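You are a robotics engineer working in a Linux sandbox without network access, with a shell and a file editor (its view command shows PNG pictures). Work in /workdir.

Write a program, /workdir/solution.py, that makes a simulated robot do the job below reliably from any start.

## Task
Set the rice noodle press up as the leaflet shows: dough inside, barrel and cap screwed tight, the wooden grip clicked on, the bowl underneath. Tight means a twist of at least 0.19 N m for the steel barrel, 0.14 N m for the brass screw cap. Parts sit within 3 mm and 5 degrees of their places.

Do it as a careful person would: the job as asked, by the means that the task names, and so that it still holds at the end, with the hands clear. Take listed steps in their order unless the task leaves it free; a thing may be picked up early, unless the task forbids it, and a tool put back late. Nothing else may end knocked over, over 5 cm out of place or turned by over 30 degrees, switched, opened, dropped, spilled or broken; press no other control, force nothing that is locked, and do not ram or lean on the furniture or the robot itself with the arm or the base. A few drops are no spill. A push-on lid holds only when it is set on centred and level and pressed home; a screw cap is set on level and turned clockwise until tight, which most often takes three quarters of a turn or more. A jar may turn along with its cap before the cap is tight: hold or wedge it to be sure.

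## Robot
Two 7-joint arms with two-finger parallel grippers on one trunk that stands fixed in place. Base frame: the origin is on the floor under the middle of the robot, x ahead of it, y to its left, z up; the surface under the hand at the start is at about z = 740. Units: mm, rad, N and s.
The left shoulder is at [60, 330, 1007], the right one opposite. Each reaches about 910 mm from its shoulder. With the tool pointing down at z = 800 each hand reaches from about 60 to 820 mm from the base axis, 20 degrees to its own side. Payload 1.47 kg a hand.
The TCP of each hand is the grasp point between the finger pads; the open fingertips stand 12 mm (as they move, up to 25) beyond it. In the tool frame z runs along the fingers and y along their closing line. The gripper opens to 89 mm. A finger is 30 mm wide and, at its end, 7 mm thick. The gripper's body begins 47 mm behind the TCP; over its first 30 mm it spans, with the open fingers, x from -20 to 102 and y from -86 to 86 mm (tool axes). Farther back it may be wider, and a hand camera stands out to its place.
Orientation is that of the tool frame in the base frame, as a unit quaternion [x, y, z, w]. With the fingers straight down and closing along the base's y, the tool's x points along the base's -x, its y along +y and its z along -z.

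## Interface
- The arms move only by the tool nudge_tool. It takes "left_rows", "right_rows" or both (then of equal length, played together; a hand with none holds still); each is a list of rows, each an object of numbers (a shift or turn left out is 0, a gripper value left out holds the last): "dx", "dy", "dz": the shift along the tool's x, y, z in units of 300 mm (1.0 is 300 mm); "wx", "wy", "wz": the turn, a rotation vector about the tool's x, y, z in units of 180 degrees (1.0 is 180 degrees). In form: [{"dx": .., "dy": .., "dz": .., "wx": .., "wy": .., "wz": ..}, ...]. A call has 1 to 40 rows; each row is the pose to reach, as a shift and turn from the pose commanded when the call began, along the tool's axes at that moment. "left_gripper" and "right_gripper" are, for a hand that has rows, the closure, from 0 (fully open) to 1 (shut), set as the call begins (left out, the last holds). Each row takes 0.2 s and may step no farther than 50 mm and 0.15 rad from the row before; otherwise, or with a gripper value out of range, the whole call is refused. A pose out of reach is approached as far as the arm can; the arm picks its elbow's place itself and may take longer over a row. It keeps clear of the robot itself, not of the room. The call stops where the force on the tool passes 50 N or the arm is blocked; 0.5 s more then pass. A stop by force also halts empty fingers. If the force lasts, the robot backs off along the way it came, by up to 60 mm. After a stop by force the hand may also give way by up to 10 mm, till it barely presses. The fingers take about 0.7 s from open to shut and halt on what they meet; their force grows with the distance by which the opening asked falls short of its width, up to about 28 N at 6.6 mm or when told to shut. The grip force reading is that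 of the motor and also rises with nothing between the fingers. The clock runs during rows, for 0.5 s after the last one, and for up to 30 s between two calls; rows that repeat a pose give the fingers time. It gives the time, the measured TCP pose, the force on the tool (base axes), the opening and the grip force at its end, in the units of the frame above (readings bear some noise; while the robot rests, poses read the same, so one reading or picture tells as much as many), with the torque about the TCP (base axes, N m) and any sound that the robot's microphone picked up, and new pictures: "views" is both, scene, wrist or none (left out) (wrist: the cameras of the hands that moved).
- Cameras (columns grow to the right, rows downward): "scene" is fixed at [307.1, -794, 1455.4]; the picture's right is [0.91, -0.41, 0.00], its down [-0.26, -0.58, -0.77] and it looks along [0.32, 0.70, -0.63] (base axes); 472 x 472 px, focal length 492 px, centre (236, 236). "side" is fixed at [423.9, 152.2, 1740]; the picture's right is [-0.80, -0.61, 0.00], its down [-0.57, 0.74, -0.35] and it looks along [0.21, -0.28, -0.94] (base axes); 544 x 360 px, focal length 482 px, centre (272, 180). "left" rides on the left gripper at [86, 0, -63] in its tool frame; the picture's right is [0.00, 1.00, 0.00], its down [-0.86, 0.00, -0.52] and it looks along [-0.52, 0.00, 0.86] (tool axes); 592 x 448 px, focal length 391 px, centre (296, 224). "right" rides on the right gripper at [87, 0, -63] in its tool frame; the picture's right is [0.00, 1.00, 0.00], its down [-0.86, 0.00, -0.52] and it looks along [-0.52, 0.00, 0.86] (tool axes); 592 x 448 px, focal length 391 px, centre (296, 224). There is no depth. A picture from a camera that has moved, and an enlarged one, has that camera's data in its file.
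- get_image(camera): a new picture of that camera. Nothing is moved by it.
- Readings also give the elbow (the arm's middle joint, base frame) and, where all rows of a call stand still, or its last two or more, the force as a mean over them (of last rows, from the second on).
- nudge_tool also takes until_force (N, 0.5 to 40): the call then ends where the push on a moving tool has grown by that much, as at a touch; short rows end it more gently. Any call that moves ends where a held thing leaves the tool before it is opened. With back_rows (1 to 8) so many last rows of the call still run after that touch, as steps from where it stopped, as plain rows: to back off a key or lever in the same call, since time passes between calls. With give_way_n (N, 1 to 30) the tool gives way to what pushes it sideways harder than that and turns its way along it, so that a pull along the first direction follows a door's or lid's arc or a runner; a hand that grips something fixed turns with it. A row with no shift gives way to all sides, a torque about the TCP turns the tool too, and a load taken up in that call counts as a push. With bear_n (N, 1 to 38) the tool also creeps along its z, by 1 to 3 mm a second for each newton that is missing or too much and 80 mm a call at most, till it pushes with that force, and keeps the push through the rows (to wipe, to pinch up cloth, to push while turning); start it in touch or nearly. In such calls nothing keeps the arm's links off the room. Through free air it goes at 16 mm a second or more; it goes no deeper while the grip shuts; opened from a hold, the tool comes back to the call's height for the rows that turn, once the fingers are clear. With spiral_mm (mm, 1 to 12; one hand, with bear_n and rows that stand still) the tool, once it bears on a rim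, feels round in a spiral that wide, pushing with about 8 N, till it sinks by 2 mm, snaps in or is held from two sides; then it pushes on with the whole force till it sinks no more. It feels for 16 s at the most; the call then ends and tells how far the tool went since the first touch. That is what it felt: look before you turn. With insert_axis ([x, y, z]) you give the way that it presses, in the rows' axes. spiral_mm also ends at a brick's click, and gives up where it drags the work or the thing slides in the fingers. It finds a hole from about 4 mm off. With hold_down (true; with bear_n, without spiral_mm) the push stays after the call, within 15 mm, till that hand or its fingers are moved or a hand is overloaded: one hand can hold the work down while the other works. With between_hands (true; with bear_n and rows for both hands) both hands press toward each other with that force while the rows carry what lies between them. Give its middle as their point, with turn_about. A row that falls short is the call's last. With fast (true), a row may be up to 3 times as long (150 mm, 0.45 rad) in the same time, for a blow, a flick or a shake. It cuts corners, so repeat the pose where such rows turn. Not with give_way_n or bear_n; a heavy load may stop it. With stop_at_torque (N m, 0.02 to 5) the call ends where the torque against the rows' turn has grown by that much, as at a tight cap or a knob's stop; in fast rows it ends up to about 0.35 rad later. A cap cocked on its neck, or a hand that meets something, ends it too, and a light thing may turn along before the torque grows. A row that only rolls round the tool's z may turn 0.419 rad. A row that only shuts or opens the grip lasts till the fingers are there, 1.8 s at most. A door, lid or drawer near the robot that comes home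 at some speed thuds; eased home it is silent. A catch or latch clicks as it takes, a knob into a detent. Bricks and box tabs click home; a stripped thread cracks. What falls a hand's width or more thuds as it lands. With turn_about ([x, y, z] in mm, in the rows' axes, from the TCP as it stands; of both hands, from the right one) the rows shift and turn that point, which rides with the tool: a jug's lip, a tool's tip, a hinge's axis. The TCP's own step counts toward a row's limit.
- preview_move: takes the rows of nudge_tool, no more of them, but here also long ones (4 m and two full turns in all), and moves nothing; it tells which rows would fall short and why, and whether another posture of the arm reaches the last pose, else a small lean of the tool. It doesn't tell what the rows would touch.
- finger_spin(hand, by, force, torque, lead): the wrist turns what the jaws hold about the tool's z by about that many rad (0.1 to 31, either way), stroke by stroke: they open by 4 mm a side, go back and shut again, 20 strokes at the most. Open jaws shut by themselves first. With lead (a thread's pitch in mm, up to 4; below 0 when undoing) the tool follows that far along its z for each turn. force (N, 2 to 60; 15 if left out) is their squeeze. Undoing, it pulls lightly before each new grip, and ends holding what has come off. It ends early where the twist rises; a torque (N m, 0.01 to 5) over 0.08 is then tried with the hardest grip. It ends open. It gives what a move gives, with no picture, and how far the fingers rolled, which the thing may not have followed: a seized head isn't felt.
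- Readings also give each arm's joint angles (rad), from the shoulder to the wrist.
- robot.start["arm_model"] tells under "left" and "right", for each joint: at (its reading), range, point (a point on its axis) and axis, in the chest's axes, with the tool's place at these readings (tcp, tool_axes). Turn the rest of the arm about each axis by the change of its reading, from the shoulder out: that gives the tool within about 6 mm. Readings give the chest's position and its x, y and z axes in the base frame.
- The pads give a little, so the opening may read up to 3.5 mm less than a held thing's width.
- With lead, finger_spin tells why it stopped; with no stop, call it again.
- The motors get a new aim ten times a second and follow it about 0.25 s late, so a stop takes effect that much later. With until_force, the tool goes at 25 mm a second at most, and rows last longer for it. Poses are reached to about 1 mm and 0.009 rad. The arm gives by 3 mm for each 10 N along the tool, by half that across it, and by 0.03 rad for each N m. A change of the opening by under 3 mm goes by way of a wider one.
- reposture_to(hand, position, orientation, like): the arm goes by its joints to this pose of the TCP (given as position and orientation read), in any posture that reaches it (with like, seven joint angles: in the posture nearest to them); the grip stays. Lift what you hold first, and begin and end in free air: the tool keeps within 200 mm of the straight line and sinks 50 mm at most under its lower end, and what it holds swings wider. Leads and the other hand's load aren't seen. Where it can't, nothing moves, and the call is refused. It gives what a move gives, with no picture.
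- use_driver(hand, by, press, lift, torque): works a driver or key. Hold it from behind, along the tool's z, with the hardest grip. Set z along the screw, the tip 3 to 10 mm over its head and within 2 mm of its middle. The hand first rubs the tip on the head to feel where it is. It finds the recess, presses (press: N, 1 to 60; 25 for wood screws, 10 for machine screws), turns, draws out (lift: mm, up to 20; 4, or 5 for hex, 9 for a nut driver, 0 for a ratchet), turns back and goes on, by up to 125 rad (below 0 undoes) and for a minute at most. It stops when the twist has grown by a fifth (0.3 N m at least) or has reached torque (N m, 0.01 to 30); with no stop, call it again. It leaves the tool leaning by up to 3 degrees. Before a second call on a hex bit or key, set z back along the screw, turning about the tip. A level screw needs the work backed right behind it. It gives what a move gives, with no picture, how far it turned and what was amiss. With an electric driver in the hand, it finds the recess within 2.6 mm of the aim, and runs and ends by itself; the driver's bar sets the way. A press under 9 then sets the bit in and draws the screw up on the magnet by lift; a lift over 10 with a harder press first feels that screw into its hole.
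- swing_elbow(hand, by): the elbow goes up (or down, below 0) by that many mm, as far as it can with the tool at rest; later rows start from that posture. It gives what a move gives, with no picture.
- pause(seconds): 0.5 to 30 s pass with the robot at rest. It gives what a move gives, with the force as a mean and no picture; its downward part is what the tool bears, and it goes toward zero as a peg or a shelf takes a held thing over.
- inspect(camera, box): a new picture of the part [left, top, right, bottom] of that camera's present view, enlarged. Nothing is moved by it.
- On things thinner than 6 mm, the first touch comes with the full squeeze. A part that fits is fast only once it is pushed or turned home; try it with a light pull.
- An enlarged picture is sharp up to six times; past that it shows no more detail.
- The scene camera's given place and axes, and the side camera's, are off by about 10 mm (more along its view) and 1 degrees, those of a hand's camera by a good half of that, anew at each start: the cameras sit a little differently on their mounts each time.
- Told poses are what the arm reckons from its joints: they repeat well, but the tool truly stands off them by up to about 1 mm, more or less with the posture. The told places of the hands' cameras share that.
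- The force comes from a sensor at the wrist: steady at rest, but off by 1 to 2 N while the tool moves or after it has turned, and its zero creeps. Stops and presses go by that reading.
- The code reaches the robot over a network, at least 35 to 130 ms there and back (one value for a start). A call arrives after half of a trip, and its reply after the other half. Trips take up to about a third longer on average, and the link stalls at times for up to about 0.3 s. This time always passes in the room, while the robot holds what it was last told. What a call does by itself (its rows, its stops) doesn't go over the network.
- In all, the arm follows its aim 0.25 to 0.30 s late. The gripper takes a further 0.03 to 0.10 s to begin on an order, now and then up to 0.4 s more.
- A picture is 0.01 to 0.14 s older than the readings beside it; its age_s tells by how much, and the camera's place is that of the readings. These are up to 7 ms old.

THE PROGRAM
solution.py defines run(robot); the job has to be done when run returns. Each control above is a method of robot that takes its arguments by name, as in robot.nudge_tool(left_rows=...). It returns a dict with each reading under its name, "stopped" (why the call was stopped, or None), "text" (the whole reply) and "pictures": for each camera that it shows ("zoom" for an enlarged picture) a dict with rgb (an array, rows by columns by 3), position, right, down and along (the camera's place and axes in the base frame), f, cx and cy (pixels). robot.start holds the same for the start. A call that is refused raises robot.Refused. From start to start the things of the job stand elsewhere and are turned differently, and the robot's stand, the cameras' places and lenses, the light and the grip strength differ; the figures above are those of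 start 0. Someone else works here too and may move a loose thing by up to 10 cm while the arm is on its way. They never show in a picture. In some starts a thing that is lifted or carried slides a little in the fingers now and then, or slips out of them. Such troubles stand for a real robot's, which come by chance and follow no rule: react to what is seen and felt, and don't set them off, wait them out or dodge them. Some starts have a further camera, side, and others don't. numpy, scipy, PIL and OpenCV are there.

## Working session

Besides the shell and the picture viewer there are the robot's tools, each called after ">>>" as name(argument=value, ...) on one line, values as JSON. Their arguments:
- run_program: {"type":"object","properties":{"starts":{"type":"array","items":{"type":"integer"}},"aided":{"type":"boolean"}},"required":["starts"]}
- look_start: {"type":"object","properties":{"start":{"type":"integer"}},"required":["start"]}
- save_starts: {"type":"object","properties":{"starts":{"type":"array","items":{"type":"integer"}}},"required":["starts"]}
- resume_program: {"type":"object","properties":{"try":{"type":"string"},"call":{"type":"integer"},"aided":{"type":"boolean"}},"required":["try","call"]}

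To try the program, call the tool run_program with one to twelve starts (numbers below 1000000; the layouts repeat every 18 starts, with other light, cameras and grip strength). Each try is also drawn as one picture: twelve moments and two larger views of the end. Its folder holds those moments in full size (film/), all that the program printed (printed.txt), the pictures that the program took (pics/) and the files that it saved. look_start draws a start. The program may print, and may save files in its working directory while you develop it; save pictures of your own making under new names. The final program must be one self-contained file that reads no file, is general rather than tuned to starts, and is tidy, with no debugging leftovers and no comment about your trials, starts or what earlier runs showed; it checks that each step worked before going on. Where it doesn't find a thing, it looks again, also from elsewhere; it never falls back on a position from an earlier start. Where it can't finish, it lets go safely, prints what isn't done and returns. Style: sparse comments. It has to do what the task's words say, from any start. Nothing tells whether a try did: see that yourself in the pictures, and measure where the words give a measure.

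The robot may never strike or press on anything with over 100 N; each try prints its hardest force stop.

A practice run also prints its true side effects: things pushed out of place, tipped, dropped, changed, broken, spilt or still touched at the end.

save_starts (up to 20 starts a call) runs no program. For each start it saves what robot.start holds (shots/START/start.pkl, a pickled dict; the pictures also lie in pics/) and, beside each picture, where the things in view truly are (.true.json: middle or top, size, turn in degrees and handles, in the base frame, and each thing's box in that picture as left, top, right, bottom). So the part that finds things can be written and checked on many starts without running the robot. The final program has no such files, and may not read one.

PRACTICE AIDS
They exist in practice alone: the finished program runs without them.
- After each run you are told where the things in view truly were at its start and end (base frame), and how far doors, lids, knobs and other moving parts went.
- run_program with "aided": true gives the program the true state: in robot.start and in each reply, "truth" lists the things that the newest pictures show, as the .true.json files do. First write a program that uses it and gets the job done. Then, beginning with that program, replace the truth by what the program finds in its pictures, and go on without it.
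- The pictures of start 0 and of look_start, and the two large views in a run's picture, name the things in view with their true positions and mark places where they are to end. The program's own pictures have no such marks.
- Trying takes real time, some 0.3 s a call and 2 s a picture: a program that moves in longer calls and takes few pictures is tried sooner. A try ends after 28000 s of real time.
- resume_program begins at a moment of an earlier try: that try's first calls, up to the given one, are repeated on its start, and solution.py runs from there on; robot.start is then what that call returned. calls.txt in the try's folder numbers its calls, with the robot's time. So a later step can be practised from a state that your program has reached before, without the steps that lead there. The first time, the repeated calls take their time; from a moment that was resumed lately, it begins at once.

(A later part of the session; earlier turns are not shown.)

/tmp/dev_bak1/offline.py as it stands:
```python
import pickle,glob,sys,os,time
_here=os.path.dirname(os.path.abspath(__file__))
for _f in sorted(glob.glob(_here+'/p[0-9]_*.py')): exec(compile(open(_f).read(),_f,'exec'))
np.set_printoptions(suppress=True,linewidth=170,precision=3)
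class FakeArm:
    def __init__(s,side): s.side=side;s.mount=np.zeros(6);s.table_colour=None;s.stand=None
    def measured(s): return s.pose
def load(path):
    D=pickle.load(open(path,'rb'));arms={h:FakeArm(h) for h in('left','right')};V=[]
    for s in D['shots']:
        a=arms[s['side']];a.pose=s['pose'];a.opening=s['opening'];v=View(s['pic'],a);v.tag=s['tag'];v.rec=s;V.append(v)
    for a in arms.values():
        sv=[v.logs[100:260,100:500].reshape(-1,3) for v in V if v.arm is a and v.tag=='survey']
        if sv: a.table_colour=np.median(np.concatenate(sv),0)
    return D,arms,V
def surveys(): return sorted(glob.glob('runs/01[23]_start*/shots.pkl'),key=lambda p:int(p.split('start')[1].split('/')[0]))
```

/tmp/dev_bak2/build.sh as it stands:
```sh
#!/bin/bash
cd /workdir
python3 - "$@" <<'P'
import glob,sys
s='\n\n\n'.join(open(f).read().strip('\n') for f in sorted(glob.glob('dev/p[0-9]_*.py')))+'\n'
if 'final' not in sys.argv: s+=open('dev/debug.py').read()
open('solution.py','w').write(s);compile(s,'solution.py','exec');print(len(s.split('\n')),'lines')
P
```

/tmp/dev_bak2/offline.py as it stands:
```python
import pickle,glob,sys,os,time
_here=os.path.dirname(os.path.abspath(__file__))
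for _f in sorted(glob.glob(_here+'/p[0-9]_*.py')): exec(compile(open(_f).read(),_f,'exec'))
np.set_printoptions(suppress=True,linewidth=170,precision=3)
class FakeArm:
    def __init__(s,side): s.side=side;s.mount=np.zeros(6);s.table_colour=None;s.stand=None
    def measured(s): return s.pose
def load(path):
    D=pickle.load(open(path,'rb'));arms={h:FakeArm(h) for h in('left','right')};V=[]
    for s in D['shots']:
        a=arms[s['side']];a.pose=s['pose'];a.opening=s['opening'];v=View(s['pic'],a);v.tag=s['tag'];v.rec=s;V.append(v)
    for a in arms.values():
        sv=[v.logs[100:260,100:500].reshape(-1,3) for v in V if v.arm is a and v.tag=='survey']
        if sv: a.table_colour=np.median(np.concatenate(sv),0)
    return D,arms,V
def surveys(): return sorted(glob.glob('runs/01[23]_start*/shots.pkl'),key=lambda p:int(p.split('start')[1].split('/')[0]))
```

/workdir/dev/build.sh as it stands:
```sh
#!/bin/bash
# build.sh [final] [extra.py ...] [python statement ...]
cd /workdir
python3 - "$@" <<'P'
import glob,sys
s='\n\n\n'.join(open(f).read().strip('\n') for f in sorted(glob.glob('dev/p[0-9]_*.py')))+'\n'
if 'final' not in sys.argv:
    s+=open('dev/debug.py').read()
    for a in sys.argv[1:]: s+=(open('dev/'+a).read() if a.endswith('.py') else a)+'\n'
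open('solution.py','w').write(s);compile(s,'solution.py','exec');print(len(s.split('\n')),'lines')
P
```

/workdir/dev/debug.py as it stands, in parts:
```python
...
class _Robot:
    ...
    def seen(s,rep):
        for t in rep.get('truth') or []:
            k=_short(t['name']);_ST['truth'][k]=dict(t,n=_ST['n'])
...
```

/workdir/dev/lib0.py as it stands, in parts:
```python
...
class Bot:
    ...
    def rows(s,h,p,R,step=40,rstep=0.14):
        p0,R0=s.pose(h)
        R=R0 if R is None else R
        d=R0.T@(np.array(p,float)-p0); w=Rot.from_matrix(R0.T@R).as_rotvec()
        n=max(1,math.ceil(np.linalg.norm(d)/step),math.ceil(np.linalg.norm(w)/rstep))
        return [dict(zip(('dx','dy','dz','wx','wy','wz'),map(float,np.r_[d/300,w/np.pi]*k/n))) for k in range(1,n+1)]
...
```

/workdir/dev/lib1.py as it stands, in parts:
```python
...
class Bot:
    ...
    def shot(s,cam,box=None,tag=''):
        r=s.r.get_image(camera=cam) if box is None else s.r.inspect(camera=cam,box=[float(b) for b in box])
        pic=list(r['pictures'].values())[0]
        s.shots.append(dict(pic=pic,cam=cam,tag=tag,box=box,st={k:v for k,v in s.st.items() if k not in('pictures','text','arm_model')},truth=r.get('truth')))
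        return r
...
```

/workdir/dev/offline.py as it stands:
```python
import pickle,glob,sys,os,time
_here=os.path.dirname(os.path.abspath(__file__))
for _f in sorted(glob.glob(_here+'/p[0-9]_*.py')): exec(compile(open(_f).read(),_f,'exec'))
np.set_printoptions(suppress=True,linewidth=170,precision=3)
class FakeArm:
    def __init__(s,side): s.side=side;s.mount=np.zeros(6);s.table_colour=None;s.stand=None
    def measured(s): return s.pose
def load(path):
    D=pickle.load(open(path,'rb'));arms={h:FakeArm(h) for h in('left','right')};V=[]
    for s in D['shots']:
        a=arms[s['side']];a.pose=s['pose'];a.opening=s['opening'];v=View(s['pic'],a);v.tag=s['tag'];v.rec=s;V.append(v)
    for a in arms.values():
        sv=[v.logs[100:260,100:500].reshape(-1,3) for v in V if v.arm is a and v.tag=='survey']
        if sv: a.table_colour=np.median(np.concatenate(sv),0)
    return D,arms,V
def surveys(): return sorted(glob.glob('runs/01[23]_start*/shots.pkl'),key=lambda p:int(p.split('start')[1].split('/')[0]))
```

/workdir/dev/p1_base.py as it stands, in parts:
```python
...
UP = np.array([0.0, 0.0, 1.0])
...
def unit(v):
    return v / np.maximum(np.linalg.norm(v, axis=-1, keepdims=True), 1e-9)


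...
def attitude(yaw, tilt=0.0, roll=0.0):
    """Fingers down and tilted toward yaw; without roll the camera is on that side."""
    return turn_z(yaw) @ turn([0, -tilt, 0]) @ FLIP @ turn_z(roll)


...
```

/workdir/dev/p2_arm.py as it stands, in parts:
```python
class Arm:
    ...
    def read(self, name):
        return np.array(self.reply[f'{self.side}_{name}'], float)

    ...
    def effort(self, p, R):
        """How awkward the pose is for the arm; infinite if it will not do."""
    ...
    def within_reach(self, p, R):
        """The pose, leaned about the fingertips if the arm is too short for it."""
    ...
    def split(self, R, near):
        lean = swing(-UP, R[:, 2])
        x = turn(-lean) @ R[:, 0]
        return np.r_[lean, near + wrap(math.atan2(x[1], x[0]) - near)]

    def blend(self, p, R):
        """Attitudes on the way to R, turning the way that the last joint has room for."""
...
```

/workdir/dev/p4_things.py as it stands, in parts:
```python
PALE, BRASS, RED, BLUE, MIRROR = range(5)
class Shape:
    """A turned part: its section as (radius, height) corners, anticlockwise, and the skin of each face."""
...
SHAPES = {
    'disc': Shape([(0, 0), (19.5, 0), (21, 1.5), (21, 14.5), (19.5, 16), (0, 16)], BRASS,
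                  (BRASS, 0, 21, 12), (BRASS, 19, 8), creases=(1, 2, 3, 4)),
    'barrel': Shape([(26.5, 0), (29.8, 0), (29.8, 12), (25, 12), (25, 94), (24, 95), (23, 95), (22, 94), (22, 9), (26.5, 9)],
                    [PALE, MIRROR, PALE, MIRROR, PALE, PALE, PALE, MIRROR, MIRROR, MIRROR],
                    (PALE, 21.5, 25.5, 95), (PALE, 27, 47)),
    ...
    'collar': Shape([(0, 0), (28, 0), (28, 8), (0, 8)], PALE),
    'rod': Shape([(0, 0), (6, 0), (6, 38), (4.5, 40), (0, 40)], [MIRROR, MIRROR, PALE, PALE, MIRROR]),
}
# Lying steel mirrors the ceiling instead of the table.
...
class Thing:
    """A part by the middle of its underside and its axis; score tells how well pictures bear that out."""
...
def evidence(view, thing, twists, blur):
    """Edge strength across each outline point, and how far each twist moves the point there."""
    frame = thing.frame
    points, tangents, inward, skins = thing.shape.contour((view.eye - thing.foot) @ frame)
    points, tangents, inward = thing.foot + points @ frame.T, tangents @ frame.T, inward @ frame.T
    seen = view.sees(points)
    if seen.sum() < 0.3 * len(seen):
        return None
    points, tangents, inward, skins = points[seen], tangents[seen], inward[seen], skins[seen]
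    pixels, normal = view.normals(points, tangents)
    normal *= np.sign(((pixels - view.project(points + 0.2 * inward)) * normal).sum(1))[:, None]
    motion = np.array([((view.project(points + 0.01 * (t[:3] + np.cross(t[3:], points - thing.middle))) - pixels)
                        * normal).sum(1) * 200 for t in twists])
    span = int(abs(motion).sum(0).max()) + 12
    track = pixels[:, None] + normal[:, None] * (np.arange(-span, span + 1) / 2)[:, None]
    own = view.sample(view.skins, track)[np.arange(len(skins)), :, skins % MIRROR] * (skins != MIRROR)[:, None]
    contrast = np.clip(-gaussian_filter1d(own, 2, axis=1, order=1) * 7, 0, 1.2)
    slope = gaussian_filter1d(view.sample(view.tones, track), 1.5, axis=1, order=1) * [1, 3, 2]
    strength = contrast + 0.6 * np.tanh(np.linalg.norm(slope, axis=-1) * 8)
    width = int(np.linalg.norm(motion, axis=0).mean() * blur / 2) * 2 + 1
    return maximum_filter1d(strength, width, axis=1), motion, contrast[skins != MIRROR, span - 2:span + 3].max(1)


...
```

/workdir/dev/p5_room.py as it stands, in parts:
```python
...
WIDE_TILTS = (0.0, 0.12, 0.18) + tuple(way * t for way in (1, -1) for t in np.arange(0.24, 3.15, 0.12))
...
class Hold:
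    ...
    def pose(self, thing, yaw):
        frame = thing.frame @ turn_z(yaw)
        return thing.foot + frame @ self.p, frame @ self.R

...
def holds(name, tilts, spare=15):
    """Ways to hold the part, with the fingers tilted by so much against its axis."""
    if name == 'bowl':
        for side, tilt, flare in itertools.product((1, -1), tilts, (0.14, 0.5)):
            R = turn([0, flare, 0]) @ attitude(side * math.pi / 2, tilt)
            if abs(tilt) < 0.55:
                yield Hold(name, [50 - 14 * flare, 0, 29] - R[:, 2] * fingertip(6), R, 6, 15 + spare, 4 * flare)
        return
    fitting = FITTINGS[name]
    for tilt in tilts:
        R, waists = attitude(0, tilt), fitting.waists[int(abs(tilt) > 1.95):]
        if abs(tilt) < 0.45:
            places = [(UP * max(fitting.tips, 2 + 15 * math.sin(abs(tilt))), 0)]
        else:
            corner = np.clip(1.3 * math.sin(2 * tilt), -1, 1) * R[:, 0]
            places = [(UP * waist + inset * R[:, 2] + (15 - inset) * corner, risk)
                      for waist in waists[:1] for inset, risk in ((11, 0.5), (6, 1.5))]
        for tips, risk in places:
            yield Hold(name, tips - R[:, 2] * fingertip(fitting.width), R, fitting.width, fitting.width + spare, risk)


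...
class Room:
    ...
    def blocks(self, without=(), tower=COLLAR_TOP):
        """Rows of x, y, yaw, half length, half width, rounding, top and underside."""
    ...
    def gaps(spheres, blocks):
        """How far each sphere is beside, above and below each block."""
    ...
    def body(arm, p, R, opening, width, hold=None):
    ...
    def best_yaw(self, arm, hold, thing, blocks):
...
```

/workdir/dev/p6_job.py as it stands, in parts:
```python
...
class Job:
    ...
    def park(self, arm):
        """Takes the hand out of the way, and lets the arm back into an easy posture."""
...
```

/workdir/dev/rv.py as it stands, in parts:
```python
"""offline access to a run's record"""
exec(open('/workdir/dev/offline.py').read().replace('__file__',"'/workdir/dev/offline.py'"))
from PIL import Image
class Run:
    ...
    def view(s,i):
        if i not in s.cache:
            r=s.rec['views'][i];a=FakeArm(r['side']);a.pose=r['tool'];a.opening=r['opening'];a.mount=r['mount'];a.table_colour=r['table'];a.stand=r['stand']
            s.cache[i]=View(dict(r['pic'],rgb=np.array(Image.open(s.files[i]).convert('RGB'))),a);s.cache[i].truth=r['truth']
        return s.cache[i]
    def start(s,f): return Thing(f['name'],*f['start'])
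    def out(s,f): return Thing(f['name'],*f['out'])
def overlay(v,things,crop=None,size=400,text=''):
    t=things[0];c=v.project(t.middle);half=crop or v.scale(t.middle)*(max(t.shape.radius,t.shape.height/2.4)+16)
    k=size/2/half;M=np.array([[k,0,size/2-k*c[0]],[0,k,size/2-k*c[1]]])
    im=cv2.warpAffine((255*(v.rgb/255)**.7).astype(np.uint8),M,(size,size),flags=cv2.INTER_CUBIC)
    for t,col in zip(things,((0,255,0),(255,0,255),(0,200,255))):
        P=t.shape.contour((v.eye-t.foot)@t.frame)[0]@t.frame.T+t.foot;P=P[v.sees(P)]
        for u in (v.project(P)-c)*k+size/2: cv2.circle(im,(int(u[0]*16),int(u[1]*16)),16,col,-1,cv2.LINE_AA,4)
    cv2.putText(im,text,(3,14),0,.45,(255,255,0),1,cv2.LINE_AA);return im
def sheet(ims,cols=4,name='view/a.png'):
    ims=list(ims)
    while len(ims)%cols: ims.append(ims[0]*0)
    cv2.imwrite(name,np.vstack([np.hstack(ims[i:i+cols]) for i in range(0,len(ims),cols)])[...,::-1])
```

```bash
cd /workdir; for s in 2 5 8 12 14 15; do grep -h -A2 'fit seated' runs/021_start$s/log.txt | grep -v '^--' | cut -c1-90 | awk -v s=$s '/fit seated/{l=$0;getline;r=$NF=="" ? $(NF-1):$NF;getline;print s,l,r,($3=="NEGATIVE"?"NEG":"")}' | sed 's/  */ /g;s/foot \[[^]]*\]//' ; grep -A2 '> seated dough' runs/021_start$s/log.txt | grep -v '^--' | awk '{printf "%s %s %s; ",$3,$4,$5}';echo; done; grep -v 'onward\|fit verify\|fit regauge' runs/021_start2/log.txt | cut -c1-170 | head -120
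```

```text
2 157 440.6 fit seated disc s=0.00 m=16  d [ 0. 0. -4.5] da False NEG
2 176 474.4 fit seated disc s=0.86 m=66  d [0. 0. 0.5] da 0 True 
2 278 804.8 fit seated rod s=0.32 m=-0  d [ 0. 0. -1.5] da 0 True NEG
2 297 844.4 fit seated rod s=0.36 m=1  d [ 0. 0. -1.] da 0.0 True 
> seated dough; < seated False; NEGATIVE False ; > seated dough; < seated True; > seated plunger; 
5 43 118.5 fit seated disc s=0.00 m=18  d [ 0. 0. -4.5] da False NEG
5 57 142.7 fit seated disc s=0.00 m=18  d [ 0. 0. -4. False 
5 93 228.9 fit seated disc s=0.96 m=70  d [0. 0. 0.] da 0.00 True 
5 134 356.4 fit seated rod s=0.30 m=1  d [0. 0. 1.] da 0.000 le True NEG
5 157 420.5 fit seated rod s=0.35 m=1  d [0. 0. 3.] da 0.000 False 
5 161 430.2 fit seated rod s=0.33 m=2  d [0. 0. 3.5] da 0.000 False NEG
5 165 439.6 fit seated rod s=0.32 m=1  d [0. 0. 3.] da 0. False 
> seated dough; < seated False; NEGATIVE False ; > seated dough; < seated True; > seated plunger; 
8 43 112.7 fit seated disc s=0.00 m=14  d [ 0. 0. -5.5] da False NEG
8 60 137.3 fit seated disc s=0.83 m=72  d [0. 0. 0.] da 0.00 True 
8 104 250.3 fit seated rod s=0.29 m=0  d [ 0. 0. -5.] da 0.000 False NEG
8 125 284.6 fit seated rod s=0.48 m=7  d [0. 0. 0.] da 0.000 True 
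> seated dough; < seated False; NEGATIVE False ; > seated dough; < seated True; > seated plunger; 
12 42 113.5 fit seated disc s=0.00 m=17  d [ 0. 0. -5.] da 0.0 False NEG
12 61 141.5 fit seated disc s=0.86 m=63  d [0. 0. 0.] da 0.00 True 
12 101 261.4 fit seated rod s=0.30 m=1  d [ 0. 0. -3.] da 0.000 False NEG
12 120 294.8 fit seated rod s=0.40 m=8  d [0. 0. 1.] da 0.000 True 
> seated dough; < seated False; NEGATIVE False ; > seated dough; < seated True; > seated plunger; 
14 43 113.7 fit seated disc s=0.00 m=14  d [ 0. 0. -5.] da 0.0 False NEG
14 49 125.5 fit seated disc s=0.00 m=14  d [ 0. 0. -5.] da 0.0 False NEG
14 85 207.9 fit seated disc s=0.86 m=68  d [ 0. 0. -0.5] d True 
14 126 339.3 fit seated rod s=0.25 m=-0  d [ 0. 0. -2.5] da 0 True NEG
14 145 376.1 fit seated rod s=0.42 m=7  d [0. 0. 0.] da 0.000 True 
> seated dough; < seated False; NEGATIVE False ; > seated dough; < seated True; > seated plunger; 
15 68 161.2 fit seated disc s=0.00 m=15  d [ 0. 0. -5.5] da False NEG
15 85 187.5 fit seated disc s=0.84 m=70  d [ 0. 0. -0.5] d True 
15 130 321.9 fit seated rod s=0.37 m=-0  d [ 0. 0. -6.] da 0.00 False NEG
15 150 360.4 fit seated rod s=0.37 m=3  d [ 0. 0. -0.5] da True 
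> seated dough; < seated False; NEGATIVE False ; > seated dough; < seated True; > seated plunger; 
   0    0.0  > survey
  30   78.2  plate[637.7 227.4 740. ]^0 s0.97 m43 bowl[ 624.6 -448.   740. ]^0 s0.91 m70 cap[ 596.  -263.4  740. ]^0 s1.00 m50 disc[459.1 242.9 740. ]^0 s0.85 m42 grip[ 9
  30   78.2  left [649.02  -0.21  -0.  ] [-0.06 -5.21  3.73 -0.   -0.   -0.  ]
  30   78.2  right [650.08   0.09   0.  ] [  2.41   4.23 -13.75   0.01   0.    -0.01]
  30   78.2  > ready dough
  30   78.2    > search dough
  30   78.2      > examine dough [641.4 135.6 762.5]
  38   99.0      < examine dough[641.6 118.8 757.7]^88 s0.96 m61 | err [-1.5 -0.7  0.4] tilt 90 age 0
  38   99.0    < search True 
  38   99.0    > staging dough[641.6 118.8 757.9]^88 s0.96 m61
  38   99.0    < staging plan(L hold(dough 1.08 o51) yaw 1.6 cost 6.0 -> dough[500.  40. 740.]^0 s0.00 m0) 
  38   99.0    > pick plan(L hold(dough 1.08 o51) yaw 1.6 cost 6.0 -> dough[500.  40. 740.]^0 s0.00 m0)
  46  128.2    > set_down L [489.6  46.  782.3] R
  48  138.4      stop: row 13 (left hand): touch  [490.0, 45.4, 782.6] [0.3, -0.1, 0.0] 35.1
  51  141.2  > ready plunger
  51  141.2  > ready cap
  51  141.2  > ready grip
  51  141.2    > staging grip[ 917.1 -286.8  740. ]^0 s0.96 m25
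  51  141.2    < staging plan(R hold(grip 0.96 o63) yaw 0.3 cost 6.2 -> grip[540. 340. 740.]^0 s0.00 m0) 
  51  141.2    > pick plan(R hold(grip 0.96 o63) yaw 0.3 cost 6.2 -> grip[540. 340. 740.]^0 s0.00 m0)
  53  155.4      reposture [-0.63, -0.733, 0.094, 2.447, 0.086, 1.227, -0.122] None
  63  171.1    > set_down R [535.  334.  772.9] R
  67  186.0      REFUSED reposture_to it found no way there; nothing moved
  69  194.0    ! set_down the right arm does not reach
  69  194.0  ! ready the right arm does not reach
  69  194.0  > ready grip
  70  194.8    > set_down R [ 909.5 -289.   773.1] R
  72  202.2      stop: row 9 (right hand): the held thing left the tool thud [687.2, -329.9, 955.6] [-0.6, -1.5, 1.2] 0.0
  72  202.2    ! set_down the right arm was stopped on its way back
  72  202.2  ! ready the right arm was stopped on its way back
  72  202.2  > ready grip
  74  204.7    > search grip
  74  204.7      > examine grip [ 691.5 -325.5  762.6]
  77  217.0        reposture [-0.641, -0.737, 0.101, 2.449, 0.094, 1.227, -0.129] None
  87  245.4      reposture [-0.625, -0.73, 0.089, 2.443, 0.086, 1.23, -0.127] None
 104  273.6      > examine grip [ 720. -546.  920.]
 112  295.0      < examine grip[ 709.9 -648.2  777.6]^179 s0.77 m96 | err [-0.3  0.  -0.4] tilt 180 age 0
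 112  295.0      > examine grip [ 709.7 -648.   758.6]
 120  324.2      < examine grip[ 710.  -648.   777.9]^180 s0.82 m97 | err [ 0.   0.  -0.1] tilt 180 age 0
 120  324.2    < search True 
 120  324.2    > staging grip[ 710. -648.  778.]^180 s0.82 m97
 120  324.2    < staging plan(R hold(grip -2.16 o63) yaw 0.5 cost 4.7 -> grip[ 473.4 -426.6  764. ]^90 s0.00 m0) 
 120  324.2    > pick plan(R hold(grip -2.16 o63) yaw 0.5 cost 4.7 -> grip[ 473.4 -426.6  764. ]^90 s0.00 m0)
 128  362.4    > set_down R [ 468.5 -431.5  772.9] R
 130  371.4      stop: row 12 (right hand): touch  [468.3, -431.4, 773.6] [0.3, -0.1, 0.2] 47.7
 132  374.8    > search grip
 132  374.8      > examine grip [ 459.8 -439.9  764.7]
 141  396.5      < examine grip[ 462.4 -421.2  766.1]^96 s0.91 m89 | err [ 0.1 -0.5  0. ] tilt 97 age 0
 141  396.5    < search True 
 141  396.5    > staging grip[ 462.4 -421.2  766.5]^96 s0.91 m89
 141  396.5    < staging plan(R hold(grip -0.60 o63) yaw -5.4 cost 3.2 -> grip[ 460. -420.  740.]^0 s0.00 m0) 
 141  396.5    > pick plan(R hold(grip -0.60 o63) yaw -5.4 cost 3.2 -> grip[ 460. -420.  740.]^0 s0.00 m0)
 148  418.1    > set_down R [ 462.6 -422.2  775.4] R
 150  427.4      stop: row 13 (right hand): touch  [462.6, -421.3, 775.9] [0.1, 0.0, -0.4] 47.4
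 153  430.4  > seated disc
 157  440.6    fit seated disc s=0.00 m=16 foot [650.1   0.1 820.5] d [ 0.   0.  -4.5] da 0.000 lean 0.0 | err [ 189.1 -243.9   80.5] prior [ 189.1 -243.9   85. ] tilt 0
 157  440.6  < seated False 
 157  440.6  NEGATIVE False
 157  440.6  > fit_part disc
 157  440.6    > ready disc
 157  440.6    > pick plan(L hold(disc 0.08 o57) yaw -0.2 cost 0.0 -> disc[650.1   0.1 849. ]^0 s0.00 m0)
 166  457.3    > insert L -0.52
 172  466.5    > seated disc
 176  474.4      fit seated disc s=0.86 m=66 foot [649.   -0.2 825.5] d [0.  0.  0.5] da 0.000 lean 0.0 | err [-1.  -1.2  0.5] prior [-1.  -1.2  0. ] tilt 0
 176  474.4    < seated True 
 176  474.4  > fit_part barrel
 176  474.4    > ready barrel
 176  474.4    > pick plan(L hold(barrel 0.16 o65) yaw 0.0 cost 0.1 -> barrel[649.   -0.2 857. ]^0 s0.00 m0)
 183  486.0    > insert L -0.52
 184  488.7      stop: row 10 (left hand): the held thing left the tool  [667.1, 173.9, 901.6] [-0.1, -1.0, 2.0] 0.0
 184  488.7    ! insert the left arm was stopped on its way
 184  488.7  ! fit_part the left arm was stopped on its way
 184  488.7  > fit_part barrel
 184  488.7    > ready barrel
 186  491.3      > search barrel
 186  491.3        > examine barrel [669.6 175.7 785. ]
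 194  510.8        < examine barrel[756.7 351.7 771.1]^93 s0.43 m42 | err [-0.7 -1.3  0.3] tilt 93 age 0
 194  510.8        > examine barrel [794.3 322.7 768.3]
 202  546.5        < examine barrel[757.3 352.1 769.5]^93 s0.47 m53 | err [ 0.2 -0.3 -0.9] tilt 93 age 0
 202  546.5      < search True 
 202  546.5      > staging barrel[757.3 352.1 770.4]^93 s0.47 m53
 202  546.5      < staging plan(L hold(barrel 1.92 o65) yaw -0.5 cost 2.9 -> barrel[552.6 440.  770.4]^93 s0.00 m0) 
 202  546.5      > pick plan(L hold(barrel 1.92 o65) yaw -0.5 cost 2.9 -> barrel[552.6 440.  770.4]^93 s0.00 m0)
 210  593.7      > set_down L [605.2 440.  777.7] R
 212  600.1        stop: row 13 (left hand): touch  [605.5, 439.4, 778.1] [0.1, -0.1, -2.1] 49.6
 214  603.4      > search barrel
 214  603.4        > examine barrel [600.3 439.4 768.4]
 222  622.0        < examine barrel[553.4 438.  770.4]^94 s0.48 m55 | err [-1.2 -0.6 -0.6] tilt 93 age 0
 222  622.0      < search True 
 222  622.0      > staging barrel[553.4 438.  771. ]^94 s0.48 m55
 222  622.0      < staging plan(L hold(barrel 1.08 o58) yaw 0.2 cost 5.2 -> barrel[560. 440. 740.]^0 s0.00 m0) 
 222  622.0      > pick plan(L hold(barrel 1.08 o58) yaw 0.2 cost 5.2 -> barrel[560. 440. 740.]^0 s0.00 m0)
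 231  661.1      > set_down L [552.8 438.7 809.5] R
 233  669.2        stop: row 13 (left hand): touch  [553.3, 438.8, 809.0] [0.2, -0.2, -0.2] 49.6
 236  672.4    > pick plan(L hold(barrel 0.16 o65) yaw 0.2 cost 0.1 -> barrel[649.   -0.2 857. ]^0 s0.00 m0)
 245  687.9    > insert L -0.52
 249  697.7      stop: row 15 (left hand): touch  [646.0, 1.2, 915.7] [0.2, -0.2, -1.9] 49.6
 251  699.0    > screw barrel
 254  761.1      spin ['fingers rolled: 12.531', 'strokes: 7', 'stopped: the twist at the wrist rose to the torque asked for']
 255  762.2    < screw True 
 255  762.2  > seated dough
 257  765.2  < seated False 
 257  765.2  NEGATIVE False
 257  765.2  > fit_part dough
 257  765.2    > ready dough
 257  765.2    > pick plan(R hold(dough 0.16 o51) yaw 0.7 cost 0.2 -> dough[649.   -0.2 937. ]^0 s0.00 m0)
 266  783.3    > insert R 0.52
 272  794.3    > seated dough
 274  796.7    < seated True 
 274  796.7  > seated plunger
 278  804.8    fit seated rod s=0.32 m=-0 foot [650.1   0.1 929.5] d [ 0.   0.  -1.5] da 0.000 lean 0.0 
 278  804.8  < seated True 
 278  804.8  NEGATIVE True
 278  804.8  > fit_part plunger
 278  804.8    > ready plunger
 278  804.8    > pick plan(L hold(plunger 0.24 o27) yaw -0.7 cost 0.2 -> plunger[650.1   0.1 937. ]^0 s0.00 m0)
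 287  823.8    > insert L -0.52
 293  836.2    > seated plunger
 297  844.4      fit seated rod s=0.36 m=1 foot [649.   -0.2 930. ] d [ 0.  0. -1.] da 0.000 lean 0.0 
 297  844.4    < seated True 
```

```bash
cd /workdir; cat > /tmp/s1.py <<'E'
exec(open('dev/rv.py').read())
ims=[]
for s in (2,5,8,12,14,15):
    r=Run('runs/021_start%d'%s)
    F=[f for f in r.fits if f['who']=='seated' and f['name']=='rod'][:2]
    for f in F:
        for i in f['views']: ims.append(overlay(r.view(i),[r.out(f)],size=250,crop=130,text='%d %d %.2f'%(s,f['n'],f['out'][2])))
sheet(ims,8)
E
python3 /tmp/s1.py
```

```text
(no output)
```

View /workdir/view/a.png

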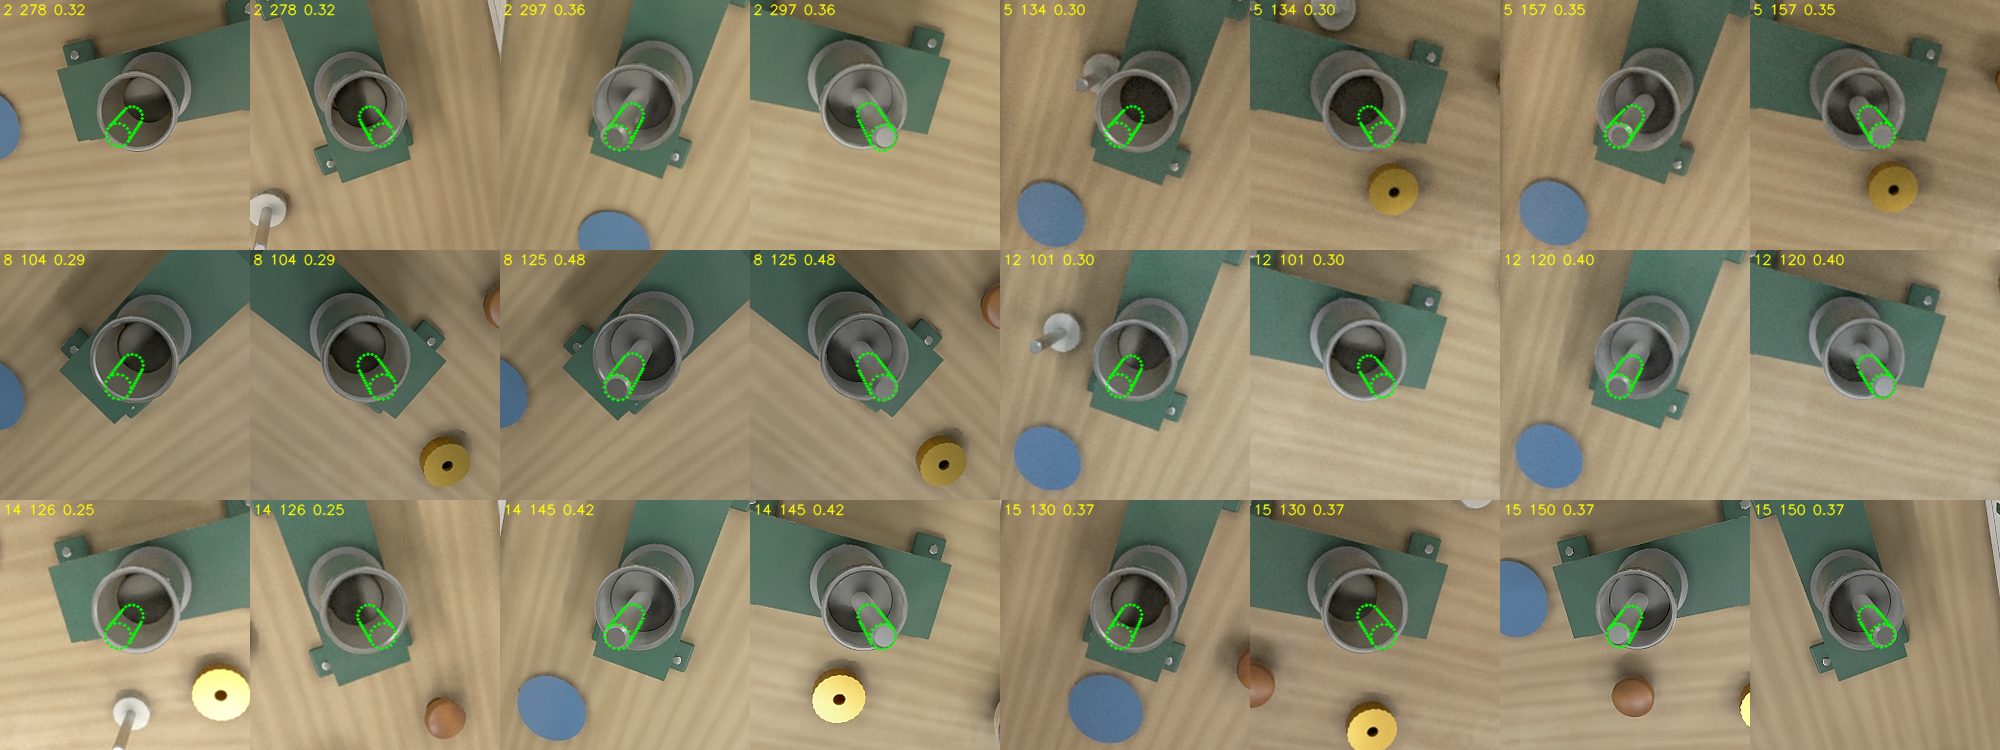

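```bash
cd /workdir; python3 - <<'P'
import pickle
r=pickle.load(open('runs/021_start2/rec.pkl','rb'))
for c in r['calls']:
    if 64<=c[0]<=72: print(c[0],c[1],[l[:200] for l in c[3].split('\n') if l.startswith(('right_position','right_joint a','right_elbow')) or not l.startswith(('left_','right_','chest','t:','truth','right joints'))])
P
cat > /tmp/t6.py <<'E'
exec(open('dev/offline.py').read().replace('__file__',"'dev/offline.py'"))
class Rb: start=pickle.load(open('shots/0/start.pkl','rb'))
J=Job(Rb);J.room.stand=np.array([650,0,0.])
for a in J.arms: a.stand=J.room.stand
J.things['plate']=Thing('plate',np.array([638,228,740.]),UP)
J.things['barrel']=Thing('barrel',np.array([691,334,740.]),UP)
for t in (Thing('dough',np.array([641.6,118.8,757.9]),np.array([0,1.,0])),Thing('barrel',np.array([553.4,438,771.]),unit(np.array([1,0,-.07])))):
  for h in holds(t.name,[x for x in WIDE_TILTS if .4<abs(x)<1.3]):
    a=J.arms[0];B=J.room.blocks([t.name]);c,y=J.room.best_yaw(a,h,t,B)
    out=[]
    for yaw in np.array([0,math.pi])+math.atan2(t.axis[1],t.axis[0]):
        p,R=h.pose(t,yaw);body=J.room.body(a,p,R,h.opening,h.width)
        out.append('eff %.1f low %.1f clear %.1f'%(a.effort(p,R),(body[:,2]-body[:,3]).min()-740,np.max(J.room.gaps(body,B)[:2],0).min()))
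    print(t.name,'%.2f r%.1f cost %.1f'%(math.atan2(h.R[2,0],-h.R[2,2]),h.risk,c),out)
E
python3 /tmp/t6.py
```

```text
64 nudge_tool ['right_position: [495.5, 55.1, 836.3]', 'right_joint angles: [3.044, -0.845, -2.089, 2.346, 0.569, -0.878, -0.974]', 'right_elbow: [300.1, -308.1, 1182.1]']
65 nudge_tool ['right_position: [498.4, 123.0, 832.4]', 'right_joint angles: [3.058, -1.58, -1.604, 2.007, 0.642, -1.225, -1.794]', 'right_elbow: [356.0, -302.0, 1003.0]', 'right hand out of reach, approached as far as the arm can: row 3 (row 3: joint 1 at its end (1 is at the shoulder); short by 18.0 mm and 0.0 rad)']
66 nudge_tool ['right_position: [367.8, -369.2, 1033.7]', 'right_joint angles: [1.517, -0.927, -0.883, 2.21, 2.302, -1.405, -2.056]', 'right_elbow: [88.9, -546.0, 1209.9]']
67 nudge_tool ['right_position: [339.8, -479.8, 1060.4]', 'right_joint angles: [1.208, -0.784, -0.951, 2.051, 2.374, -1.477, -2.286]', 'right_elbow: [34.1, -518.0, 1236.1]']
68 nudge_tool ['right_position: [460.2, 14.9, 910.6]', 'right_joint angles: [2.972, -0.407, -1.979, 2.025, 2.135, -0.504, -1.854]', 'right_elbow: [201.0, -305.0, 1268.2]']
69 nudge_tool ['right_position: [478.3, 98.9, 883.2]', 'right_joint angles: [3.06, -1.173, -1.613, 1.915, 1.272, -1.08, -1.614]', 'right_elbow: [333.9, -299.9, 1117.9]', 'right hand out of reach, approached as far as the arm can: row 4 (row 4: joint 1 at its end (1 is at the shoulder); short by 29.0 mm and 0.052 rad)']
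70 nudge_tool ['right_position: [478.4, 98.9, 883.2]', 'right_joint angles: [3.06, -1.173, -1.613, 1.915, 1.272, -1.08, -1.614]', 'right_elbow: [333.9, -299.9, 1117.9]']
71 nudge_tool ['right_position: [829.8, -263.1, 887.8]', 'right_joint angles: [2.761, -1.438, -1.517, 0.813, 1.571, -0.784, -3.046]', 'right_elbow: [349.0, -388.9, 1048.9]', 'right hand out of reach, approached as far as the arm can: row 20 (row 20: joint 7 at its end (1 is at the shoulder); short by 22.0 mm and 0.017 rad)']
72 nudge_tool ['right_position: [687.2, -329.9, 955.6]', 'right_joint angles: [2.29, -1.21, -1.445, 1.534, 1.637, -1.07, -2.482]', 'right_elbow: [277.8, -500.0, 1116.9]', 'heard: thud', 'stopped in row 9 (right hand): the held thing left the tool; the commanded pose is now the measured one']
dough 0.48 r0.5 cost inf ['eff 2.7 low -38.3 clear -28.3', 'eff inf low -146.7 clear -40.8']
dough 0.48 r1.5 cost inf ['eff 2.7 low -40.4 clear -28.2', 'eff inf low -144.6 clear -41.3']
dough 0.60 r0.5 cost inf ['eff 2.5 low -22.9 clear -10.8', 'eff inf low -173.7 clear -40.6']
dough 0.60 r1.5 cost inf ['eff 2.5 low -24.2 clear -12.1', 'eff inf low -172.4 clear -39.6']
dough 0.72 r0.5 cost inf ['eff 2.3 low -7.9 clear -1.3', 'eff inf low -198.7 clear -39.1']
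dough 0.72 r1.5 cost inf ['eff 2.2 low -8.4 clear 1.6', 'eff inf low -198.2 clear -41.3']
dough 0.84 r0.5 cost inf ['eff 2.1 low -3.6 clear 2.4', 'eff inf low -221.2 clear -41.2']
dough 0.84 r1.5 cost inf ['eff 2.1 low -3.3 clear 7.9', 'eff inf low -221.6 clear -40.4']
dough 0.96 r0.5 cost inf ['eff 1.9 low -2.6 clear 17.2', 'eff inf low -241.0 clear -53.3']
dough 0.96 r1.5 cost inf ['eff 1.9 low -1.4 clear 14.9', 'eff inf low -242.2 clear -46.4']
dough 1.08 r0.5 cost inf ['eff 1.8 low -1.2 clear 17.5', 'eff inf low -257.7 clear -74.2']
dough 1.08 r1.5 cost inf ['eff 1.8 low 0.8 clear 16.9', 'eff inf low -259.8 clear -67.5']
dough 1.20 r0.5 cost inf ['eff 1.7 low 0.6 clear 19.8', 'eff inf low -271.4 clear -87.3']
dough 1.20 r1.5 cost 1.7 ['eff 1.7 low 3.6 clear 17.4', 'eff inf low -274.5 clear -89.1']
dough -0.48 r0.5 cost inf ['eff inf low -146.7 clear -41.1', 'eff 1.9 low -4.9 clear -28.3']
dough -0.48 r1.5 cost inf ['eff inf low -144.6 clear -41.6', 'eff 1.9 low -7.0 clear -28.2']
dough -0.60 r0.5 cost inf ['eff inf low -173.7 clear -41.4', 'eff 1.7 low -4.8 clear -10.8']
dough -0.60 r1.5 cost inf ['eff inf low -172.4 clear -36.8', 'eff 1.7 low -6.1 clear -12.1']
dough -0.72 r0.5 cost inf ['eff inf low -198.7 clear -40.5', 'eff 1.5 low -4.4 clear 9.2']
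dough -0.72 r1.5 cost inf ['eff inf low -198.2 clear -39.2', 'eff 1.5 low -4.9 clear 3.4']
dough -0.84 r0.5 cost inf ['eff inf low -221.2 clear -41.4', 'eff 1.3 low -3.6 clear 17.3']
dough -0.84 r1.5 cost inf ['eff inf low -221.6 clear -38.8', 'eff 1.3 low -3.3 clear 11.1']
dough -0.96 r0.5 cost inf ['eff inf low -241.0 clear -53.3', 'eff 1.1 low -2.6 clear 17.2']
dough -0.96 r1.5 cost inf ['eff inf low -242.2 clear -46.4', 'eff 1.1 low -1.4 clear 14.9']
dough -1.08 r0.5 cost inf ['eff inf low -257.7 clear -74.2', 'eff 1.0 low -1.2 clear 17.5']
dough -1.08 r1.5 cost inf ['eff inf low -259.8 clear -67.5', 'eff 1.0 low 0.8 clear 16.9']
dough -1.20 r0.5 cost inf ['eff inf low -271.4 clear -87.3', 'eff 0.9 low 0.6 clear 19.8']
dough -1.20 r1.5 cost 0.9 ['eff inf low -274.5 clear -89.1', 'eff 0.9 low 3.6 clear 17.4']
barrel 0.48 r0.5 cost inf ['eff inf low -39.7 clear 91.1', 'eff inf low -201.9 clear 44.9']
barrel 0.48 r1.5 cost inf ['eff inf low -42.3 clear 93.0', 'eff inf low -201.6 clear 47.4']
barrel 0.60 r0.5 cost inf ['eff inf low -23.3 clear 90.0', 'eff inf low -235.9 clear 54.4']
barrel 0.60 r1.5 cost inf ['eff inf low -25.1 clear 91.8', 'eff inf low -235.6 clear 55.6']
barrel 0.72 r0.5 cost inf ['eff inf low -8.8 clear 88.9', 'eff inf low -258.4 clear 63.3']
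barrel 0.72 r1.5 cost inf ['eff inf low -9.8 clear 90.5', 'eff inf low -258.6 clear 63.3']
barrel 0.84 r0.5 cost inf ['eff inf low 4.8 clear 87.8', 'eff inf low -274.7 clear 71.6']
barrel 0.84 r1.5 cost inf ['eff inf low 4.7 clear 89.1', 'eff inf low -275.6 clear 71.7']
barrel 0.96 r0.5 cost inf ['eff inf low 5.7 clear 86.9', 'eff inf low -286.2 clear 79.0']
barrel 0.96 r1.5 cost inf ['eff inf low 6.4 clear 87.9', 'eff inf low -288.0 clear 78.1']
barrel 1.08 r0.5 cost inf ['eff inf low 6.9 clear 86.2', 'eff inf low -293.6 clear 85.5']
barrel 1.08 r1.5 cost inf ['eff inf low 8.4 clear 86.9', 'eff inf low -296.2 clear 84.5']
barrel 1.20 r0.5 cost 0.5 ['eff 0.5 low 8.5 clear 86.2', 'eff inf low -297.1 clear 86.0']
barrel 1.20 r1.5 cost 0.7 ['eff 0.8 low 11.2 clear 86.7', 'eff inf low -300.5 clear 86.0']
barrel -0.48 r0.5 cost inf ['eff inf low -201.9 clear 44.9', 'eff inf low 4.1 clear 91.1']
barrel -0.48 r1.5 cost inf ['eff inf low -201.6 clear 47.4', 'eff inf low 1.5 clear 93.0']
barrel -0.60 r0.5 cost inf ['eff inf low -235.9 clear 54.4', 'eff inf low 4.0 clear 90.0']
barrel -0.60 r1.5 cost inf ['eff inf low -235.6 clear 55.6', 'eff inf low 2.2 clear 91.8']
barrel -0.72 r0.5 cost inf ['eff inf low -258.4 clear 63.3', 'eff inf low 4.2 clear 88.9']
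barrel -0.72 r1.5 cost inf ['eff inf low -258.6 clear 63.3', 'eff inf low 3.3 clear 90.5']
barrel -0.84 r0.5 cost inf ['eff inf low -274.7 clear 71.6', 'eff inf low 4.8 clear 87.8']
barrel -0.84 r1.5 cost inf ['eff inf low -275.6 clear 71.7', 'eff inf low 4.7 clear 89.1']
barrel -0.96 r0.5 cost inf ['eff inf low -286.2 clear 79.0', 'eff inf low 5.7 clear 86.9']
barrel -0.96 r1.5 cost inf ['eff inf low -288.0 clear 78.1', 'eff inf low 6.4 clear 87.9']
barrel -1.08 r0.5 cost inf ['eff inf low -293.6 clear 85.5', 'eff inf low 6.9 clear 86.2']
barrel -1.08 r1.5 cost inf ['eff inf low -296.2 clear 84.5', 'eff inf low 8.4 clear 86.9']
barrel -1.20 r0.5 cost inf ['eff inf low -297.1 clear 86.0', 'eff inf low 8.5 clear 86.2']
barrel -1.20 r1.5 cost inf ['eff inf low -300.5 clear 86.0', 'eff inf low 11.2 clear 86.7']
```

```bash
cd /workdir; python3 - <<'P'
def rep(a,b):
    global s
    assert s.count(a)==1,(s.count(a),a)
    s=s.replace(a,b)
p='/workdir/dev/p4_things.py';s=open(p).read()
rep("if seen.sum() < 0.3 * len(seen):","if seen.sum() <= 0.3 * len(seen):")
rep("""    'rod': Shape([(0, 0), (6, 0), (6, 38), (4.5, 40), (0, 40)], [MIRROR, MIRROR, PALE, PALE, MIRROR]),
""","")
open(p,'w').write(s)
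p='/workdir/dev/p5_room.py';s=open(p).read()
rep('''            corner = np.clip(1.3 * math.sin(2 * tilt), -1, 1) * R[:, 0]
            places = [(UP * waist + inset * R[:, 2] + (15 - inset) * corner, risk)
                      for waist in waists[:1] for inset, risk in ((11, 0.5), (6, 1.5))]
''','''            places = []
            for waist, (inset, risk) in itertools.product(waists[:1], ((11, 0.5), (6, 1.5))):
                # The fingers' corners have to clear the table both when the part stands and when it lies.
                headroom = waist if abs(tilt) < math.pi / 2 else SHAPES[name].height - waist
                aside = np.clip((fitting.width / 2 - headroom) / 1.4, inset - 15, 15 - inset)
                aside *= np.clip(1.3 * math.sin(2 * tilt), -1, 1)
                places.append((UP * waist + inset * R[:, 2] + aside * R[:, 0], risk))
''')
open(p,'w').write(s)
P
cat > dev/x_reach.py <<'E'

def _reach(robot):
    job=Job(robot);rng=np.random.default_rng(int(abs(robot.start['left_position'][0])*100));out=[]
    for arm in job.arms: job.park(arm)
    for k in range(700):
        arm=job.arms[k%2]
        while True:
            p=np.array([rng.uniform(400,950),rng.uniform(-650,650),750+300*rng.random()**2.5])
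            R=attitude(rng.uniform(-math.pi,math.pi),rng.uniform(0,1.1),rng.uniform(-math.pi,math.pi))
            if arm.effort(p,R)<math.inf: break
        at,_=arm.blend(p,R);top=max(p[2],900);rows=[]
        for q,S in [(arm.p+(np.r_[p[:2],top]-arm.p)*s,at(s)) for s in np.linspace(0,1,9)[1:]]+[(p,R)]:
            q,S=arm.within_reach(q,S)
            step=np.r_[arm.R.T@(q-arm.p)/300,Rotation.from_matrix(arm.R.T@S).as_rotvec()/math.pi]
            rows.append(dict(zip(('dx','dy','dz','wx','wy','wz'),step.tolist())))
        try: rep=robot.r.preview_move(**{arm.side+'_rows':rows});out.append((arm.side,p,R,rep['text'],{a:b for a,b in rep.items() if a not in('text','truth','pictures')}))
        except robot.Refused as e: out.append((arm.side,p,R,'REFUSED %s'%e,{}))
    pickle.dump(out,open('reach.pkl','wb'))
_run=_reach
E
dev/build.sh x_reach.py
```

```text
1619 lines
```

>>> run_program(starts=[0,1], aided=true)

```text
start 0: the program ran to its end; ended at 81 s after 704 calls; force stops 0; side effects: none; picture: runs/022_start0/film.png
truly, at the start (base frame, mm): brass noodle disc middle [627.0, 175.0, 748.0], turned 116.0 degrees; roll of rice dough middle [578.0, 65.0, 762.0], turned -31.0 degrees; press plunger middle [763.0, -221.0, 782.0], turned 112.0 degrees; blue-rimmed rice bowl middle [719.0, -451.0, 763.0], turned 0.0 degrees; steel barrel middle [540.0, -122.0, 787.0], turned 165.0 degrees; brass screw cap middle [577.0, -393.0, 750.0], turned -145.0 degrees; wooden palm grip middle [780.0, -91.0, 759.0], turned 36.0 degrees; blue dough plate middle [684.0, 141.0, 742.0], turned -64.0 degrees
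truly, at the end (base frame, mm): brass noodle disc middle [627.0, 175.0, 748.0], turned 116.0 degrees; roll of rice dough middle [578.0, 65.0, 762.0], turned -31.0 degrees; press plunger middle [763.0, -221.0, 782.0], turned 112.0 degrees; blue-rimmed rice bowl middle [719.0, -451.0, 763.0], turned 0.0 degrees; steel barrel middle [540.0, -122.0, 787.0], turned 165.0 degrees; brass screw cap middle [577.0, -393.0, 750.0], turned -145.0 degrees; wooden palm grip middle [780.0, -91.0, 759.0], turned 36.0 degrees
t 19 calls 4

start 1: the program ran to its end; ended at 70 s after 704 calls; force stops 0; side effects: none; picture: runs/022_start1/film.png
truly, at the start (base frame, mm): brass noodle disc middle [602.0, 242.0, 748.0], turned -72.0 degrees; roll of rice dough middle [730.0, 234.0, 767.0], turned 62.0 degrees; press plunger middle [554.0, -176.0, 782.0], turned 103.0 degrees; blue-rimmed rice bowl middle [579.0, -435.0, 763.0], turned -19.0 degrees; steel barrel middle [714.0, 20.0, 787.0], turned -141.0 degrees; brass screw cap middle [635.0, -170.0, 750.0], turned -151.0 degrees; wooden palm grip middle [758.0, -81.0, 759.0], turned 15.0 degrees
truly, at the end (base frame, mm): brass noodle disc middle [602.0, 242.0, 748.0], turned -72.0 degrees; roll of rice dough middle [730.0, 234.0, 767.0], turned 62.0 degrees; press plunger middle [554.0, -176.0, 782.0], turned 103.0 degrees; blue-rimmed rice bowl middle [579.0, -435.0, 763.0], turned -19.0 degrees; steel barrel middle [714.0, 20.0, 787.0], turned -141.0 degrees; brass screw cap middle [635.0, -170.0, 750.0], turned -151.0 degrees; wooden palm grip middle [758.0, -81.0, 759.0], turned 15.0 degrees
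t 17 calls 4
```

```bash
cd /workdir; cat > /tmp/t7.py <<'E'
exec(open('dev/offline.py').read().replace('__file__',"'dev/offline.py'"))
import re
class Rb: start=pickle.load(open('shots/0/start.pkl','rb'))
J=Job(Rb);A={a.side:a for a in J.arms}
D=sum((pickle.load(open(f,'rb')) for f in glob.glob('runs/022_*/reach.pkl')),[])
print(D[0][3]);print(D[0][4].keys())
C=collections.Counter(re.sub(r'[-\d.]+','#',d[3])[:230] for d in D)
for k,n in C.most_common(12): print(n,k)
print(Rb.start['arm_model']['right'])
E
python3 /tmp/t7.py
```

```text
every row is in reach
dict_keys(['stopped', 'every row is in reach'])
1382 every row is in reach
6 left hand would fall short: row #, # (row #: joint # at its end (# is at the shoulder); short by # mm and # rad; another posture of the arm reaches the last pose)
4 right hand would fall short: row #, # (row #: joint # at its end (# is at the shoulder); short by # mm and # rad; another posture of the arm reaches the last pose)
2 left hand would fall short: row #, # (row #: the arm is stretched; short by # mm and # rad; another posture of the arm reaches the last pose)
1 right hand would fall short: row #, #, # (row #: joint #, # at its end (# is at the shoulder); short by # mm and # rad; another posture of the arm reaches the last pose)
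1 right hand would fall short: row #, # (row #: joint #, # at its end (# is at the shoulder); short by # mm and # rad; another posture of the arm reaches the last pose)
1 right hand would fall short: row # (row #: joint # at its end (# is at the shoulder); short by # mm and # rad; another posture of the arm reaches the last pose)
1 left hand would fall short: row #, #, # (row #: joint # at its end (# is at the shoulder); short by # mm and # rad; another posture of the arm reaches the last pose)
1 left hand would fall short: row # (row #: the arm is stretched; short by # mm and # rad; another posture of the arm reaches the last pose)
1 right hand would fall short: row #, #, # (row #: joint # at its end (# is at the shoulder); short by # mm and # rad; another posture of the arm reaches the last pose)
{'at': [1.34425, -0.67858, -0.71454, 2.0087, -0.42673, 1.67011, -2.437], 'range': [[-3.05433, 3.05433], [-2.02458, 2.05949], [-3.05433, 3.05433], [-0.05236, 3.15905], [-3.05433, 3.05433], [-1.65806, 3.10669], [-3.05433, 3.05433]], 'point': [[60.0, -330.0, 0.0], [60.0, -330.0, 0.0], [18.7, -509.2, 228.1], [59.1, -486.9, 253.0], [334.1, -294.9, 357.2], [334.1, -294.9, 357.2], [392.0, -245.7, 260.2]], 'axis': [[0.0, 0.0, 1.0], [-0.9744, 0.2246, 0.0], [-0.141, -0.6117, 0.7784], [-0.6215, 0.6668, 0.4114], [0.7577, 0.645, 0.0993], [-0.6481, 0.7615, -0.0005], [0.0003, -0.0003, -1.0]], 'slides': [False, False, False, False, False, False, False], 'tcp': [392.1, -245.7, 110.4], 'tool_axes': [[-1.0, -0.0005, -0.0003], [-0.0005, 1.0, -0.0003], [0.0003, -0.0003, -1.0]]}
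```

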